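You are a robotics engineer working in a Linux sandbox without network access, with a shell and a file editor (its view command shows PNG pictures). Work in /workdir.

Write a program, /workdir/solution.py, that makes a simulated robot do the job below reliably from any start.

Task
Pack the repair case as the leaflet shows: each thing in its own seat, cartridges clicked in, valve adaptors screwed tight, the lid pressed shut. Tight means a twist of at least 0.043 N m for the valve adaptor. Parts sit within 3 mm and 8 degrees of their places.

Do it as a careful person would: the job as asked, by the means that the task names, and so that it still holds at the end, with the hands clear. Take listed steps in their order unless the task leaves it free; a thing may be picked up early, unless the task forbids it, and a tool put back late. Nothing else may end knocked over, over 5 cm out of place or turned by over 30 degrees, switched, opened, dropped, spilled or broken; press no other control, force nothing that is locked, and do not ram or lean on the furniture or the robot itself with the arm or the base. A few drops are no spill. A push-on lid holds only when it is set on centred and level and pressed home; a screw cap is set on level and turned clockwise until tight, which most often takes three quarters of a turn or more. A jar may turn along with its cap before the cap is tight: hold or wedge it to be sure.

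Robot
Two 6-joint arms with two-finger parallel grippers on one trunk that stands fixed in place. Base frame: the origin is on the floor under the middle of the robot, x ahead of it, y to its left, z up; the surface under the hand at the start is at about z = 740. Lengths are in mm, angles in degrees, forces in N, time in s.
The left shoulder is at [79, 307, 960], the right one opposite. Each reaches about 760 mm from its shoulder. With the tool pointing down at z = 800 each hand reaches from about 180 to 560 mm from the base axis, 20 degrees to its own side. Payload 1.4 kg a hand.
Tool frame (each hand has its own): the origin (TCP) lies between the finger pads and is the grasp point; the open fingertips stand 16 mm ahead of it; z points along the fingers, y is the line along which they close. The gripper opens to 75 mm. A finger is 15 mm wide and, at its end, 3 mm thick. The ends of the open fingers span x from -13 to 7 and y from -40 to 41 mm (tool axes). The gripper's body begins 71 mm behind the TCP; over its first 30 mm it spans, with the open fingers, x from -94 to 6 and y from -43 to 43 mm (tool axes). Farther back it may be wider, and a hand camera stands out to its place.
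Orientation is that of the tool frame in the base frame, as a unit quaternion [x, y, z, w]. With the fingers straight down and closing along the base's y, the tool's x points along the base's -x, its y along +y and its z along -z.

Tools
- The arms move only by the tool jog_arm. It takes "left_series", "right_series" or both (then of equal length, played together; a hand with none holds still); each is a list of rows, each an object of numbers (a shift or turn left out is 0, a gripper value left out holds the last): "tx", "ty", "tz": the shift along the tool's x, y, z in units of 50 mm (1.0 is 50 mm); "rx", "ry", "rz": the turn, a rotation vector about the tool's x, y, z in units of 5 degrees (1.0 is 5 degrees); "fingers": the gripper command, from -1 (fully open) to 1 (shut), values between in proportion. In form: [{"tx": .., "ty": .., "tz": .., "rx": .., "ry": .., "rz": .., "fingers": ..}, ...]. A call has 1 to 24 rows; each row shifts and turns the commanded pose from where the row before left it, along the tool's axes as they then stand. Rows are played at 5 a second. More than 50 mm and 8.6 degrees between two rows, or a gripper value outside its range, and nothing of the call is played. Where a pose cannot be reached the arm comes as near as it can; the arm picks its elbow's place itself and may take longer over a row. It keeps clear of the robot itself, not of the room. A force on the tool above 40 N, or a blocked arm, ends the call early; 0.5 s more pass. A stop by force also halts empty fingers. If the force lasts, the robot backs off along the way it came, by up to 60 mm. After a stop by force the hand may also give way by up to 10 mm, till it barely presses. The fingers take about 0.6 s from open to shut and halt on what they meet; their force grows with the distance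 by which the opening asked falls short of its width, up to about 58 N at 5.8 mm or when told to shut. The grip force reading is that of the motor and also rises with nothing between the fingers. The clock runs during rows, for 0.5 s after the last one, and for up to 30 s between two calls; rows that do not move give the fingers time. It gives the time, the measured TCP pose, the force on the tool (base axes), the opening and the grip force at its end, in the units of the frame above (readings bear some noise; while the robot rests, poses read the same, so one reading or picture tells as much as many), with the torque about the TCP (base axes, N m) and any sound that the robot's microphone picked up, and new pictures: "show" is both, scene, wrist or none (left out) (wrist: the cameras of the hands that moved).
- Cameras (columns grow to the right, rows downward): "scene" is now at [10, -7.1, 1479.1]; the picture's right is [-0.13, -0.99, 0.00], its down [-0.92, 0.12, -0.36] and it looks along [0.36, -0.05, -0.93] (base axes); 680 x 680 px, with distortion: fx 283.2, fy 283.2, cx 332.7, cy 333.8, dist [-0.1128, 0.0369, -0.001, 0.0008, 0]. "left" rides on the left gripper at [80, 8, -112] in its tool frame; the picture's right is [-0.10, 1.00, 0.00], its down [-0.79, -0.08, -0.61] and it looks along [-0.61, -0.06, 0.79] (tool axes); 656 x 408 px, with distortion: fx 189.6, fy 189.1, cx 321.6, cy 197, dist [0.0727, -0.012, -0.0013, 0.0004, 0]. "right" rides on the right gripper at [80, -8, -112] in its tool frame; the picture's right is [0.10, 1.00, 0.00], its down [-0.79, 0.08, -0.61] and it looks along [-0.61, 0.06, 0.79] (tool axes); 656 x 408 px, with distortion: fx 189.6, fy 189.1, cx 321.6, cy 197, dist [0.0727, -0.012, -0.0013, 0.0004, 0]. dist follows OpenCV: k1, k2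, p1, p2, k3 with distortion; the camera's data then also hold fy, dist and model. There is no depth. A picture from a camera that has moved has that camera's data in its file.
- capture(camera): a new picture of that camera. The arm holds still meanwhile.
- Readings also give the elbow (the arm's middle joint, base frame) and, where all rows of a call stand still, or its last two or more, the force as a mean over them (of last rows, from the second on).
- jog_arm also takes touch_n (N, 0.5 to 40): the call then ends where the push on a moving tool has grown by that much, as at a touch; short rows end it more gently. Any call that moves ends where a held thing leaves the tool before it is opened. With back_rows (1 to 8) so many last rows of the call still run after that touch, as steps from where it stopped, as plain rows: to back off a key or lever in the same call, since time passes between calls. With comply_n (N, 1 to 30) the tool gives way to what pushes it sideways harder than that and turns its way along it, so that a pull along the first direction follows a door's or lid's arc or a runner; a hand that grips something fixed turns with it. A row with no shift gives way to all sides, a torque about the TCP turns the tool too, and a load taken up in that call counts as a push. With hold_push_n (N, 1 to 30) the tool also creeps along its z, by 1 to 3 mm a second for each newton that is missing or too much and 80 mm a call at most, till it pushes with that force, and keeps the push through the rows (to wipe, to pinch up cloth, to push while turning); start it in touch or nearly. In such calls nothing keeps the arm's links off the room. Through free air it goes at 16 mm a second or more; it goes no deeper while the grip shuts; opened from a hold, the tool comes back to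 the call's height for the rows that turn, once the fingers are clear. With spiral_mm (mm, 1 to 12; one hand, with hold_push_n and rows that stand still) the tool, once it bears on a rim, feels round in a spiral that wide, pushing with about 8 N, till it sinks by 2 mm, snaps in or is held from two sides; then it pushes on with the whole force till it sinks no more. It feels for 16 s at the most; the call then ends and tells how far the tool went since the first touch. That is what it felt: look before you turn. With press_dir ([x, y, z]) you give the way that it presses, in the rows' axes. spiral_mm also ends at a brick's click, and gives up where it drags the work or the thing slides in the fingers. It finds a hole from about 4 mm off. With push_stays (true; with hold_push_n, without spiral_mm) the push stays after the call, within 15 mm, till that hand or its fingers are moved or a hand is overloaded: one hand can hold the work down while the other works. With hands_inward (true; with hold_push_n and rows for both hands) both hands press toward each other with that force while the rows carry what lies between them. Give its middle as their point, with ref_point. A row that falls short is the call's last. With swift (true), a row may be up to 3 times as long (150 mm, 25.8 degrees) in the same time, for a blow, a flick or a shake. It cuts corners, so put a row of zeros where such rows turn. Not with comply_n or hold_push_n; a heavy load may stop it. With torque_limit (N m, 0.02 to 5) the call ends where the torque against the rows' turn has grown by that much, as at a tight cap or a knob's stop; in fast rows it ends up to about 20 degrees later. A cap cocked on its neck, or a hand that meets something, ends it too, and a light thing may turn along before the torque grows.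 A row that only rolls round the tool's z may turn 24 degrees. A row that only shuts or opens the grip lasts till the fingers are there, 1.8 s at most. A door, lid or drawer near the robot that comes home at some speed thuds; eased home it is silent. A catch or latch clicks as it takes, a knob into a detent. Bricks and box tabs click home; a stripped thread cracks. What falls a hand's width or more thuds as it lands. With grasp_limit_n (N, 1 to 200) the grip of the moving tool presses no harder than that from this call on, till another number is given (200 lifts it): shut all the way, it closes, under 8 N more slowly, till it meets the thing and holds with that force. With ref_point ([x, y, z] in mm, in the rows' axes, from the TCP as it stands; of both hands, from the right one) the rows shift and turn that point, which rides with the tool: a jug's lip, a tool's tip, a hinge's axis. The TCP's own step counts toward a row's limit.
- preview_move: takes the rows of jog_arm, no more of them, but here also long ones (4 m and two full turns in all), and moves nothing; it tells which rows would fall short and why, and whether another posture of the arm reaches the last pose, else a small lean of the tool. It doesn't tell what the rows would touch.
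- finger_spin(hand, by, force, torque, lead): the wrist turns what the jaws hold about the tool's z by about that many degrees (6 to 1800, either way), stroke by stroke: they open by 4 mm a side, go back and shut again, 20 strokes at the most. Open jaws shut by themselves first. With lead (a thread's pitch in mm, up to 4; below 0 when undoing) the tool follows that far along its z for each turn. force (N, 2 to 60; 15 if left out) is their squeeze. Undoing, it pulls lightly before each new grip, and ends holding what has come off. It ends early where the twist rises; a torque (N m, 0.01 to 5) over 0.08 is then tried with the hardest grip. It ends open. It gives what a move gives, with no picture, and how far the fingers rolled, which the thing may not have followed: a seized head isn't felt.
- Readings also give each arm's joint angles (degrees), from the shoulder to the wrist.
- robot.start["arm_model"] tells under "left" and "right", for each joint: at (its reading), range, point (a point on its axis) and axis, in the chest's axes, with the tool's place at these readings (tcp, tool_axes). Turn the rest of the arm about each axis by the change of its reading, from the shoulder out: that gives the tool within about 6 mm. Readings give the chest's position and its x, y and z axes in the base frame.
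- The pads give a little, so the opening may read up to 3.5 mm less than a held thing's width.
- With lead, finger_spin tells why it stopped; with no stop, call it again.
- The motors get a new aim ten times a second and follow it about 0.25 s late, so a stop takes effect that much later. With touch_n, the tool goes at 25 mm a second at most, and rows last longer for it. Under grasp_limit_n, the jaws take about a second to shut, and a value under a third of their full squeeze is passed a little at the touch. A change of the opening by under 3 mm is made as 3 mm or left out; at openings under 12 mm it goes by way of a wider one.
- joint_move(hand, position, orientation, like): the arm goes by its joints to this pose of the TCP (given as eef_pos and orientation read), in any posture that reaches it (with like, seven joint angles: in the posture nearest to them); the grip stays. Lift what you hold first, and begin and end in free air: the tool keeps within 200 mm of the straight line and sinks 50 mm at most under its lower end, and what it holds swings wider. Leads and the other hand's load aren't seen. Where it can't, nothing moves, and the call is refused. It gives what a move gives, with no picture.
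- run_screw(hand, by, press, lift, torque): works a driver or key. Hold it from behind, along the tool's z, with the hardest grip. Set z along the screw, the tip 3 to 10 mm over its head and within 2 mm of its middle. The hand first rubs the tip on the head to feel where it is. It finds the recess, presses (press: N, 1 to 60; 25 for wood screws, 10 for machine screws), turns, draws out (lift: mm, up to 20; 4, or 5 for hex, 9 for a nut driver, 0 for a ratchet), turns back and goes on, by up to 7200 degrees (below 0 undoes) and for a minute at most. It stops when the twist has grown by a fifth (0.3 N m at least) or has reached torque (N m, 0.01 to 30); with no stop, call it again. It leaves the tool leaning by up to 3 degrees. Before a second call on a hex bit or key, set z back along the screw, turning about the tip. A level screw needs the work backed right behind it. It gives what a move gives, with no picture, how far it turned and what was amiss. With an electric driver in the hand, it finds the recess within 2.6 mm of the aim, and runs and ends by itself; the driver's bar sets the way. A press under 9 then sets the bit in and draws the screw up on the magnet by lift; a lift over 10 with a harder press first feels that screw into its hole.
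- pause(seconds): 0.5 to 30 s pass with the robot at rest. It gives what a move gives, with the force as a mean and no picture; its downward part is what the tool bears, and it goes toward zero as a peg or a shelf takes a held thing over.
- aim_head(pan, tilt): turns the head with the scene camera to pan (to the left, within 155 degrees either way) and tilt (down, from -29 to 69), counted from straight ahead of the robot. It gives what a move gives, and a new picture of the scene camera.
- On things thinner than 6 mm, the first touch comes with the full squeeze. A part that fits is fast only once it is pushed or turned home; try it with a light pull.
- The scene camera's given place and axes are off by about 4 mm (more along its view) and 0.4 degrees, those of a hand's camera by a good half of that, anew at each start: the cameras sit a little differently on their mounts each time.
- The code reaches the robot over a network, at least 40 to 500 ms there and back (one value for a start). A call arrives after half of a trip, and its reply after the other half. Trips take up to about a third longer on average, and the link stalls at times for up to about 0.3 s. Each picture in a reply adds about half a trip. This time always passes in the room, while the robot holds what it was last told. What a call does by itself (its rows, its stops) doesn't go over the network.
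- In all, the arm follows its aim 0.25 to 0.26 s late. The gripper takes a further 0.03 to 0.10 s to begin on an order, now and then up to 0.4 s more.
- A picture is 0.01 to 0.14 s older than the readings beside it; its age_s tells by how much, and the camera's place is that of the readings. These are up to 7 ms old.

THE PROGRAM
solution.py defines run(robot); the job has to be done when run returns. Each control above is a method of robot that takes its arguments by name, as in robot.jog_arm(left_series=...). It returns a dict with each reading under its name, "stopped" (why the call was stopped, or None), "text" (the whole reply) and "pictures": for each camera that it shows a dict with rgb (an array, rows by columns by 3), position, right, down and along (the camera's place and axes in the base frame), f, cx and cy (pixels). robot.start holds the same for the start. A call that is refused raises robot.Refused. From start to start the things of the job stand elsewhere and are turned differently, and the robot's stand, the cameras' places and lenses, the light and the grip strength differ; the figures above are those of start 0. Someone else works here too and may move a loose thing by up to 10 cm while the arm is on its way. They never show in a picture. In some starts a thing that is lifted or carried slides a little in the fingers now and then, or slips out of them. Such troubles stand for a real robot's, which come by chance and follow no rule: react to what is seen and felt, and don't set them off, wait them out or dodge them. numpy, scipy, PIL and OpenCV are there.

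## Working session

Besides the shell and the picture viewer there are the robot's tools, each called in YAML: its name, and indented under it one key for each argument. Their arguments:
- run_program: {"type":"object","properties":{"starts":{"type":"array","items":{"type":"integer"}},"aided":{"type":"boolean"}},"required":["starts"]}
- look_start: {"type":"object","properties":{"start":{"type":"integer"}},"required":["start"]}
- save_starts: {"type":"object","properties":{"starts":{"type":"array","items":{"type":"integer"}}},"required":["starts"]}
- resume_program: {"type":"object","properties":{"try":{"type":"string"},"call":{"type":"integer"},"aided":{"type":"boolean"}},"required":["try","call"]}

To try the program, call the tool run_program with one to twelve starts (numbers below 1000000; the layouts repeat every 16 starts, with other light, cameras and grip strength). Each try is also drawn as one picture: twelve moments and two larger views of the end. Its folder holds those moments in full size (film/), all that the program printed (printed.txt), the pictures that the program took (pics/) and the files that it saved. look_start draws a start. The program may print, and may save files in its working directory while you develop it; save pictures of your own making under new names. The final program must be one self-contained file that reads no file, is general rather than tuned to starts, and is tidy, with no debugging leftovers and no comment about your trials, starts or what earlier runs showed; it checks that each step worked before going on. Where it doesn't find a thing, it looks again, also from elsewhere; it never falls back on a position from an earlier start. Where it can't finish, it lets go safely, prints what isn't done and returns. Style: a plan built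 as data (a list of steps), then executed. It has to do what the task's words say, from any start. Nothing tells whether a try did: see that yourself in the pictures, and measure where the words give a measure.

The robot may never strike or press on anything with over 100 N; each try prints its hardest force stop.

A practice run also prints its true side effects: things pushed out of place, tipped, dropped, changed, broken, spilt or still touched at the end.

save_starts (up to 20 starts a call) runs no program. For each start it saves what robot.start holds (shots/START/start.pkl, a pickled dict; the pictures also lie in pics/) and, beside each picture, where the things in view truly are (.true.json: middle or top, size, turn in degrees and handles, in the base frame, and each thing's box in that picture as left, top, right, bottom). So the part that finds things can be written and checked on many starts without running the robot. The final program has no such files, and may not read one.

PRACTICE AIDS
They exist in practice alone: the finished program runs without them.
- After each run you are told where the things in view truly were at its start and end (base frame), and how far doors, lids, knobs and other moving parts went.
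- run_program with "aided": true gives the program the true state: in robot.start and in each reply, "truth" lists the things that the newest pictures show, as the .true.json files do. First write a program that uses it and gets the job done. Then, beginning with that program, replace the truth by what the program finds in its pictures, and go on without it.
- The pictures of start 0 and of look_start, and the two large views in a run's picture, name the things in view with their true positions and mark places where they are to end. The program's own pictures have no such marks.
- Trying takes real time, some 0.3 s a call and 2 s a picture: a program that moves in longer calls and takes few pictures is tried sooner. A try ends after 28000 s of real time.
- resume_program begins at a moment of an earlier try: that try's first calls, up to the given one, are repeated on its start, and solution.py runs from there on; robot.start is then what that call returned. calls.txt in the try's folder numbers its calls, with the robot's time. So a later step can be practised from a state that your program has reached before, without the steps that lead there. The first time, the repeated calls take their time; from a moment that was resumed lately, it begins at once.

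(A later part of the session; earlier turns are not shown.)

View /workdir/v/ov.png

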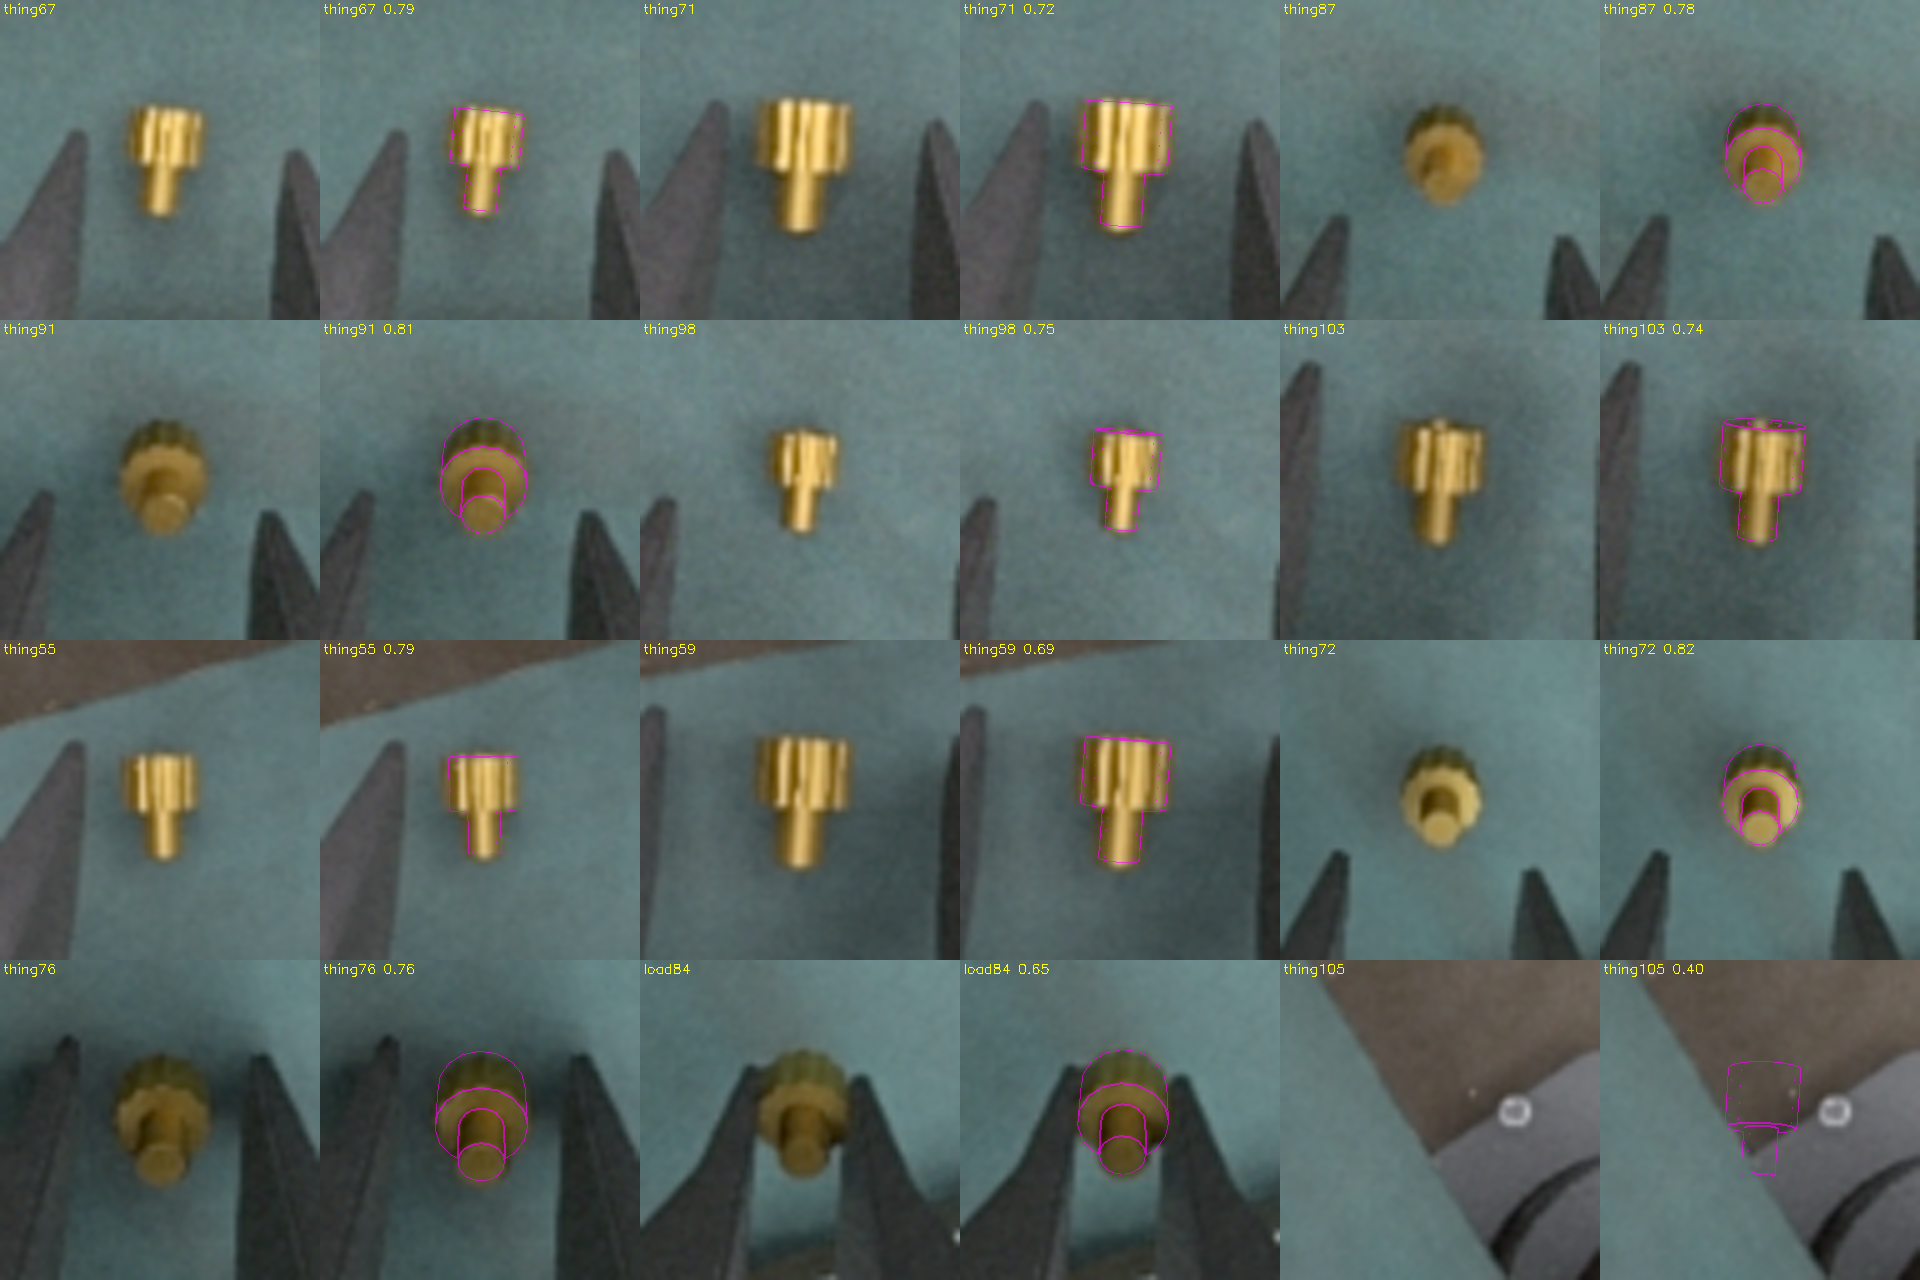

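```bash
cd /workdir; wc -l src/*; cat build.sh; cat src/a_head.py src/b_mesh.py src/c_kin.py src/d_cam.py
```

```text
  101 src/a_head.py
   84 src/b_mesh.py
   66 src/c_kin.py
  149 src/d_cam.py
  135 src/e_match.py
   84 src/f_case.py
  150 src/g_parts.py
  158 src/g_search.py
  226 src/h_arm.py
   70 src/i_room.py
   61 src/j_calibrate.py
  103 src/k_grasp.py
   89 src/l_bench.py
  333 src/m_hands.py
 1809 total
#!/bin/bash
# usage: build.sh [dev files...]  (no args: final build)
cd /workdir
if [ $# -eq 0 ]; then cat src/*.py > solution.py; else cat src/*.py "$@" dev/wrap.py > solution.py; fi
python3 -c "import ast;ast.parse(open('/workdir/solution.py').read())" && wc -l solution.py
python3 dev/lint.py
"""Pack the touring repair case as its leaflet shows.

The head camera finds the things on the bench. A hand camera then measures each thing, and the
case, by matching a drawing of it to the picture. The joints are steered one by one against their
friction. Lengths are in mm, angles in degrees, and a pose is a 4 x 4 matrix.
"""
import itertools
import math
from dataclasses import dataclass, field

import cv2
import numpy as np
from scipy.optimize import least_squares
from scipy.spatial.transform import Rotation

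BENCH_Z = 740.0


class Trouble(Exception):
    """A step did not go as it should."""


# ---------------------------------------------------------------- poses

def pose(place=(0, 0, 0), turn=None):
    result = np.zeros(np.shape(place)[:-1] + (4, 4)) + np.eye(4)
    result[..., :3, 3] = place
    if turn is not None:
        result[..., :3, :3] = turn
    return result


def shift(x=0.0, y=0.0, z=0.0):
    return pose(np.stack(np.broadcast_arrays(x, y, z), -1))


def turn_in_plane(angle, i, j):
    result = np.zeros(np.shape(angle) + (4, 4)) + np.eye(4)
    c, s = np.cos(np.radians(angle)), np.sin(np.radians(angle))
    result[..., i, i], result[..., i, j], result[..., j, i], result[..., j, j] = c, -s, s, c
    return result


def turn_x(angle):
    return turn_in_plane(angle, 1, 2)


def turn_y(angle):
    return turn_in_plane(angle, 2, 0)


def turn_z(angle):
    return turn_in_plane(angle, 0, 1)


def inverse(frame):
    return np.linalg.inv(frame)


def carry(frame, points):
    """Points in the frame's parent; a stack of frames takes a list of points."""
    turned = np.asarray(points, float) @ np.swapaxes(frame[..., :3, :3], -1, -2)
    return turned + (frame[:3, 3] if frame.ndim == 2 else frame[..., None, :3, 3])


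def from_six(six):
    """The pose of a shift and a rotation vector."""
    return pose(six[:3], cv2.Rodrigues(np.radians(np.asarray(six[3:6], float)))[0])


def to_six(frame):
    turn = Rotation.from_matrix(frame[..., :3, :3]).as_rotvec()
    return np.concatenate([frame[..., :3, 3], np.degrees(turn)], -1)


def between(first, second, share):
    """The pose at a share of the straight way from one pose to another."""
    return first @ from_six(to_six(inverse(first) @ second) * share)


def angle_of(y, x):
    return np.degrees(np.arctan2(y, x))


def yaw_of(frame, axis=0):
    return angle_of(frame[..., 1, axis], frame[..., 0, axis])


def lean_of(frame):
    """How far the z axis stands from upright."""
    return np.degrees(np.arccos(np.clip(frame[..., 2, 2], -1, 1)))


def wrapped(angle, period=360.0):
    return (angle + period / 2) % period - period / 2


def norm(vectors):
    return np.linalg.norm(vectors, axis=-1)


# ---------------------------------------------------------------- shapes

class Mesh:
    """Small four-cornered faces, each with its outward normal and its colour."""

    def __init__(self, quads, normals, colours):
        self.quads = np.asarray(quads, float).reshape(-1, 4, 3)
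        self.normals = np.asarray(normals, float).reshape(-1, 3)
        self.colours = np.broadcast_to(np.asarray(colours, float), self.normals.shape)

    def moved(self, frame):
        return Mesh(carry(frame, self.quads), self.normals @ frame[:3, :3].T, self.colours)

    def only(self, kept):
        return Mesh(self.quads[kept], self.normals[kept], self.colours[kept])

    def polished(self, gain):
        """The same with its bare metal brighter or darker."""
        metal = (np.ptp(self.colours, axis=1) < 6) & (self.colours.min(1) > 90)
        return Mesh(self.quads, self.normals, self.colours * np.where(metal, gain, 1)[:, None])

    def corners(self):
        return self.quads.reshape(-1, 3)


def joined(meshes):
    return Mesh(*(np.concatenate([getattr(mesh, name) for mesh in meshes])
                  for name in ("quads", "normals", "colours")))


def sheet(corners, behind, colour, step):
    """A four-cornered face that looks away from a point behind it, cut into small ones."""
    a, b, c, d = np.asarray(corners, float)
    u = np.linspace(0, 1, 2 + int(max(norm(b - a), norm(c - d)) / step))[:, None, None]
    v = np.linspace(0, 1, 2 + int(max(norm(d - a), norm(c - b)) / step))[None, :, None]
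    net = (a + (b - a) * u) * (1 - v) + (d + (c - d) * u) * v
    quads = np.stack([net[:-1, :-1], net[1:, :-1], net[1:, 1:], net[:-1, 1:]], 2).reshape(-1, 4, 3)
    normal = np.cross(c - a, d - b)
    normal *= np.sign(normal @ (a - behind)) / norm(normal)
    return Mesh(quads, np.tile(normal, (len(quads), 1)), colour)


def loft(sections, colour, step=6.0):
    """A body through rectangles, each given as (z, least x, most x, least y, most y)."""
    rings = np.array([[(x0, y0, z), (x1, y0, z), (x1, y1, z), (x0, y1, z)] for z, x0, x1, y0, y1 in sections], float)
    faces = [sheet(rings[0], rings[1].mean(0), colour, step), sheet(rings[-1], rings[-2].mean(0), colour, step)]
    for (low, high), i in itertools.product(zip(rings, rings[1:]), range(4)):
        faces.append(sheet([low[i - 1], low[i], high[i], high[i - 1]], (low + high).mean(0) / 2, colour, step))
    return joined(faces)


def box(xs, ys, zs, colour, step=6.0):
    return loft([(z, *xs, *ys) for z in zs], colour, step)


def lathe(outline, sides=20, step=5.0):
    """A body turned about z. The outline runs outward, up and inward as (radius, height, colour)."""
    angles = np.linspace(0, 2 * np.pi, sides + 1)
    spokes = np.stack([np.cos(angles), np.sin(angles), 0 * angles], 1)
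    middles = (spokes[1:] + spokes[:-1]) / 2
    rings = []
    for (r0, z0, _), (r1, z1, colour) in zip(outline, outline[1:]):
        length = math.hypot(r1 - r0, z1 - z0)
        normals = (middles * (z1 - z0) + [0, 0, r0 - r1]) / length
        cuts = np.linspace((r0, z0), (r1, z1), 1 + math.ceil(length / step))
        for (ra, za), (rb, zb) in zip(cuts, cuts[1:]):
            a, b = spokes * ra + [0, 0, za], spokes * rb + [0, 0, zb]
            rings.append(Mesh(np.stack([a[:-1], a[1:], b[1:], b[:-1]], 1), normals, colour))
    return joined(rings)


def tube(inner, outer, zs, colour):
    low, high = zs
    outline = [(outer, low), (outer, high), (inner, high)] + [(inner, low)] * (inner > 0)
    return lathe([(r, z, colour) for r, z in outline], sides=max(14, int(outer * 1.6)))


def fence(half_x, half_y, thick, zs, colour):
    """Four walls round a rectangle."""
    x, y = half_x + thick, half_y + thick
    return joined([box((-x, x), (half_y, y), zs, colour), box((-x, x), (-y, -half_y), zs, colour),
                   box((half_x, x), (-half_y, half_y), zs, colour), box((-x, -half_x), (-half_y, half_y), zs, colour)])


# ---------------------------------------------------------------- the arms' build

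SIGNS = {"left": -1, "right": 1}
JOINT_RANGE = np.array([[-148, -88, 16, -88, 2, -118], [173, 118, 175, 88, 178, 118]], float)
UPPER_ARM, FOREARM, WRIST_LINK = 264.0, (-60.0, 0.0, 245.0), 74.0
TCP_FROM_WRIST = np.array([44.0, 0.0, 166.3])
DOWN = turn_y(180)


def arm_base(side):
    return np.array([60.0, -300.0 * SIGNS[side], 960.0])


def elbow_pose(side, joints):
    turned = pose(arm_base(side)) @ turn_z(SIGNS[side] * joints[..., 0])
    return turned @ shift(20) @ turn_y(joints[..., 1]) @ shift(z=UPPER_ARM)


def tool_pose(side, joints):
    sign = SIGNS[side]
    wrist = elbow_pose(side, joints) @ turn_y(joints[..., 2]) @ pose(FOREARM) @ turn_y(joints[..., 3])
    hand = shift(z=WRIST_LINK) @ turn_x(sign * (joints[..., 4] - 90)) @ turn_z(sign * joints[..., 5])
    return wrist @ hand @ pose(TCP_FROM_WRIST)


def joints_for(side, tool):
    """The joint angles for tool poses. A pose that is too far off gets a straight elbow."""
    sign = SIGNS[side]
    x, y, z = np.moveaxis((tool @ pose(-TCP_FROM_WRIST))[..., :3, 3] - arm_base(side), -1, 0)
    heading = angle_of(y, x)
    seen = turn_z(-heading) @ tool
    pitch = angle_of(seen[..., 0, 2], seen[..., 2, 2]) % 360
    swing = -np.degrees(np.arcsin(np.clip(seen[..., 1, 2], -1, 1)))
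    roll = yaw_of(turn_x(-swing) @ turn_y(-pitch) @ seen)
    out = np.hypot(x, y) - 20 - WRIST_LINK * np.sin(np.radians(pitch))
    up = z - WRIST_LINK * np.cos(np.radians(pitch))
    forearm = norm(FOREARM)
    bend = np.arccos(np.clip((out ** 2 + up ** 2 - UPPER_ARM ** 2 - forearm ** 2) / (2 * UPPER_ARM * forearm), -1, 1))
    shoulder = angle_of(out, up) - angle_of(forearm * np.sin(bend), UPPER_ARM + forearm * np.cos(bend))
    elbow = np.degrees(bend) - angle_of(FOREARM[0], FOREARM[2])
    return np.stack([sign * heading, shoulder, elbow, pitch - shoulder - elbow, 90 + sign * swing, sign * roll], -1)


def joint_room(joints):
    """How far the nearest joint is from an end of its range."""
    return np.minimum(joints - JOINT_RANGE[0], JOINT_RANGE[1] - joints).min(-1)


def leverage(side, joints, point=(0, 0, 0)):
    """How a point of the tool shifts, and how the tool turns, for a degree of each joint: a 6 x 6 matrix."""
    here, nudged = (tool_pose(side, angles) @ pose(point) for angles in (joints, joints + 0.01 * np.eye(6)))
    return np.hstack([nudged[:, :3, 3] - here[:3, 3], to_six(nudged @ inverse(here))[:, 3:]]).T / 0.01


def read_joints(side, reply):
    """The joint readings, with their rounding undone by the places of the tool and the elbow."""
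    def places(angles):
        return np.concatenate([tool_pose(side, angles)[..., :3, 3], elbow_pose(side, angles)[..., :3, 3]], -1)

    joints = np.delete(np.array(reply[side + "_joint angles"], float), 2)
    slope = (places(joints + 0.01 * np.eye(6)) - places(joints)).T / 0.01
    miss = np.concatenate([reply[side + "_eef_pos"], reply[side + "_elbow"]]) - places(joints)
    weighted = slope.T * [100, 100, 100, 9, 9, 0]
    return joints + np.linalg.solve(weighted @ slope + 800 * np.eye(6), weighted @ miss)


# ---------------------------------------------------------------- pictures

BENCH_COLOUR = np.float32([76, 102, 101])


class Picture:
    """A picture with its lens and its camera's pose, with the colour cast taken out by the bench's colour."""

    def __init__(self, data):
        rgb = np.asarray(data["rgb"])[..., :3].astype(np.float32)
        red, green, blue = np.moveaxis(rgb, -1, 0)
        teal = (green > 1.2 * red) & (blue > 1.1 * red) & (blue < 1.25 * green) & (green > 45)
        self.rgb = rgb * (BENCH_COLOUR / np.median(rgb[teal], 0)) if teal.sum() > 500 else rgb
        self.height, self.width = rgb.shape[:2]
        self.matrix = np.array([[data["f"], 0, data["cx"]], [0, data.get("fy", data["f"]), data["cy"]], [0, 0, 1]], float)
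        self.dist = np.array(data.get("dist", np.zeros(5)), float)
        left, _, right = np.linalg.svd(np.array([data["right"], data["down"], data["along"]], float).T)
        self.camera = pose(data["position"], left @ right)
        self.hidden = np.zeros((self.height, self.width), bool)

    def pixels(self, points):
        """Where points in the camera's frame show."""
        depth = np.maximum(points[..., 2], 1e-3)
        x, y = points[..., 0] / depth, points[..., 1] / depth
        r2 = np.minimum(x * x + y * y, 4.5)
        k1, k2, p1, p2, k3 = self.dist
        gain = 1 + r2 * (k1 + r2 * (k2 + r2 * k3))
        cross = np.clip(x * y, -2.25, 2.25)
        u = x * gain + 2 * p1 * cross + p2 * (r2 + 2 * np.minimum(x * x, r2))
        v = y * gain + 2 * p2 * cross + p1 * (r2 + 2 * np.minimum(y * y, r2))
        return np.stack([u, v], -1) * np.diag(self.matrix)[:2] + self.matrix[:2, 2]

    def rays(self, pixels):
        """The lines of sight of pixels, in the camera's frame, at depth one."""
        flat = np.asarray(pixels, np.float64).reshape(-1, 1, 2)
        plane = cv2.undistortPointsIter(flat, self.matrix, self.dist, None, None, (1, 12, 0)).reshape(-1, 2)
        return np.column_stack([plane, np.ones(len(plane))])

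    def grid(self):
        return np.mgrid[:self.height, :self.width][::-1].transpose(1, 2, 0)

    def view_of(self, frame):
        return inverse(self.camera) @ frame

    def at_height(self, pixels, z):
        """The points of the base frame at height z that show at pixels."""
        rays = self.rays(pixels) @ self.camera[:3, :3].T
        return self.camera[:3, 3] + rays * ((z - self.camera[2, 3]) / np.minimum(rays[:, 2:], -1e-3))

    def frames(self, points, margin=0):
        """Which points of the base frame lie within the picture."""
        seen = carry(inverse(self.camera), points)
        u, v = np.moveaxis(self.pixels(seen), -1, 0)
        return (np.minimum(u, self.width - 1 - u) > margin) & (np.minimum(v, self.height - 1 - v) > margin) & (seen[..., 2] > 20)

    def shows(self, points, margin=0):
        """Which points of the base frame are in plain view."""
        covered = sample(self.hidden.astype(np.float32), self.pixels(carry(inverse(self.camera), points)))
        return self.frames(points, margin) & (covered < 0.5)

    def without(self, meshes, border=2):
        """The same picture with meshes of the base frame blanked out."""
        other = object.__new__(Picture)
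        vars(other).update(vars(self), hidden=self.hidden.copy())
        for mesh in meshes:
            drawing = draw(self, mesh.moved(inverse(self.camera)), fine=1)
            if drawing is not None:
                other.hidden[drawing.window] |= grown(drawing.cover, border) > 0
        return other


def disc(radius):
    return cv2.getStructuringElement(cv2.MORPH_ELLIPSE, (2 * radius + 1,) * 2)


def grown(image, radius):
    return cv2.dilate(image, disc(radius))


def sample(image, pixels):
    """The image's values at a list or a grid of pixels."""
    grid = np.asarray(pixels, np.float32)
    values = cv2.remap(image, grid if grid.ndim == 3 else grid[None], None, cv2.INTER_LINEAR, borderMode=cv2.BORDER_REPLICATE)
    return values if grid.ndim == 3 else values[0]


def smoothed(image, weight, sigma):
    """The image blurred, with the pixels of zero weight left out."""
    total = cv2.GaussianBlur(weight, (0, 0), sigma)[..., None]
    return cv2.GaussianBlur(image * weight[..., None], (0, 0), sigma) / (total + 1e-6)


@dataclass
class Drawing:
    window: tuple
    colour: np.ndarray
    cover: np.ndarray
    depth: np.ndarray
    glare: np.ndarray = False


def draw(picture, mesh, margin=12, fine=3):
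    """Paint a mesh that is given in the camera's frame, far faces first."""
    centres = mesh.quads.mean(1)
    corners = picture.pixels(mesh.quads)
    size = np.array([picture.width, picture.height])
    seen = ((centres * mesh.normals).sum(1) < 0) & (mesh.quads[..., 2].min(1) > 10)
    seen &= (corners.max(1) > 0).all(1) & (corners.min(1) < size).all(1) & (np.abs(corners).max((1, 2)) < 3000)
    faces = np.flatnonzero(seen)
    if len(faces) == 0:
        return None
    faces = faces[np.argsort(-norm(centres[faces]))]
    low = np.clip(corners[faces].min((0, 1)) - margin, 0, size).astype(int)
    high = np.clip(corners[faces].max((0, 1)) + margin, 0, size).astype(int)
    width, height = high - low
    order = np.zeros((height * fine, width * fine), np.uint16)
    for rank, quad in enumerate(np.rint(((corners[faces] - low + 0.5) * fine - 0.5) * 16).astype(np.int32), 1):
        cv2.fillConvexPoly(order, quad, rank, cv2.LINE_8, 4)
    light = 0.62 + 0.38 * np.clip(mesh.normals[faces] @ picture.camera[2, :3], -0.5, 1)
    palette = np.zeros((len(faces) + 1, 4), np.float32)
    palette[1:, :3], palette[1:, 3] = mesh.colours[faces] * light[:, None], 1
    painted = cv2.resize(palette[order], (width, height), interpolation=cv2.INTER_AREA)
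    nearest = cv2.dilate(order, np.ones((3 * fine, 3 * fine), np.uint8))[fine // 2::fine, fine // 2::fine]
    depth = np.concatenate([[0], centres[faces, 2]]).astype(np.float32)[nearest]
    return Drawing((slice(low[1], high[1]), slice(low[0], high[0])), painted[..., :3], painted[..., 3], depth)


def painter(mesh, backdrop=None, flat=False):
    """A function that paints the mesh, as bright as the real thing, on a backdrop or on the blurred ground round it."""
    def paint(picture, view, margin):
        drawing = draw(picture, mesh.moved(view), margin)
        if drawing is None:
            return None
        real, visible = picture.rgb[drawing.window], ~picture.hidden[drawing.window]
        around = ((grown(drawing.cover, 2) == 0) & visible).astype(np.float32)
        ground = smoothed(real, around + 1e-3, 4)
        if backdrop is not None:
            ground *= backdrop[drawing.window] / (smoothed(backdrop[drawing.window], around + 1e-3, 4) + 1)
        solid = (drawing.cover > 0.9) & visible
        if solid.any() and flat:
            drawing.colour = drawing.cover[..., None] * np.median(real[solid], 0)
        elif solid.any():
            drawing.colour *= np.clip(np.median(real[solid].sum(1) / drawing.colour[solid].sum(1)), 0.45, 1.5)
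        drawing.colour = drawing.colour + (1 - drawing.cover[..., None]) * ground
        drawing.glare = solid & (real.min(2) > np.maximum(1.5 * drawing.colour.min(2) + 25, 1.15 * ground.min(2)))
        return drawing
    return paint
```

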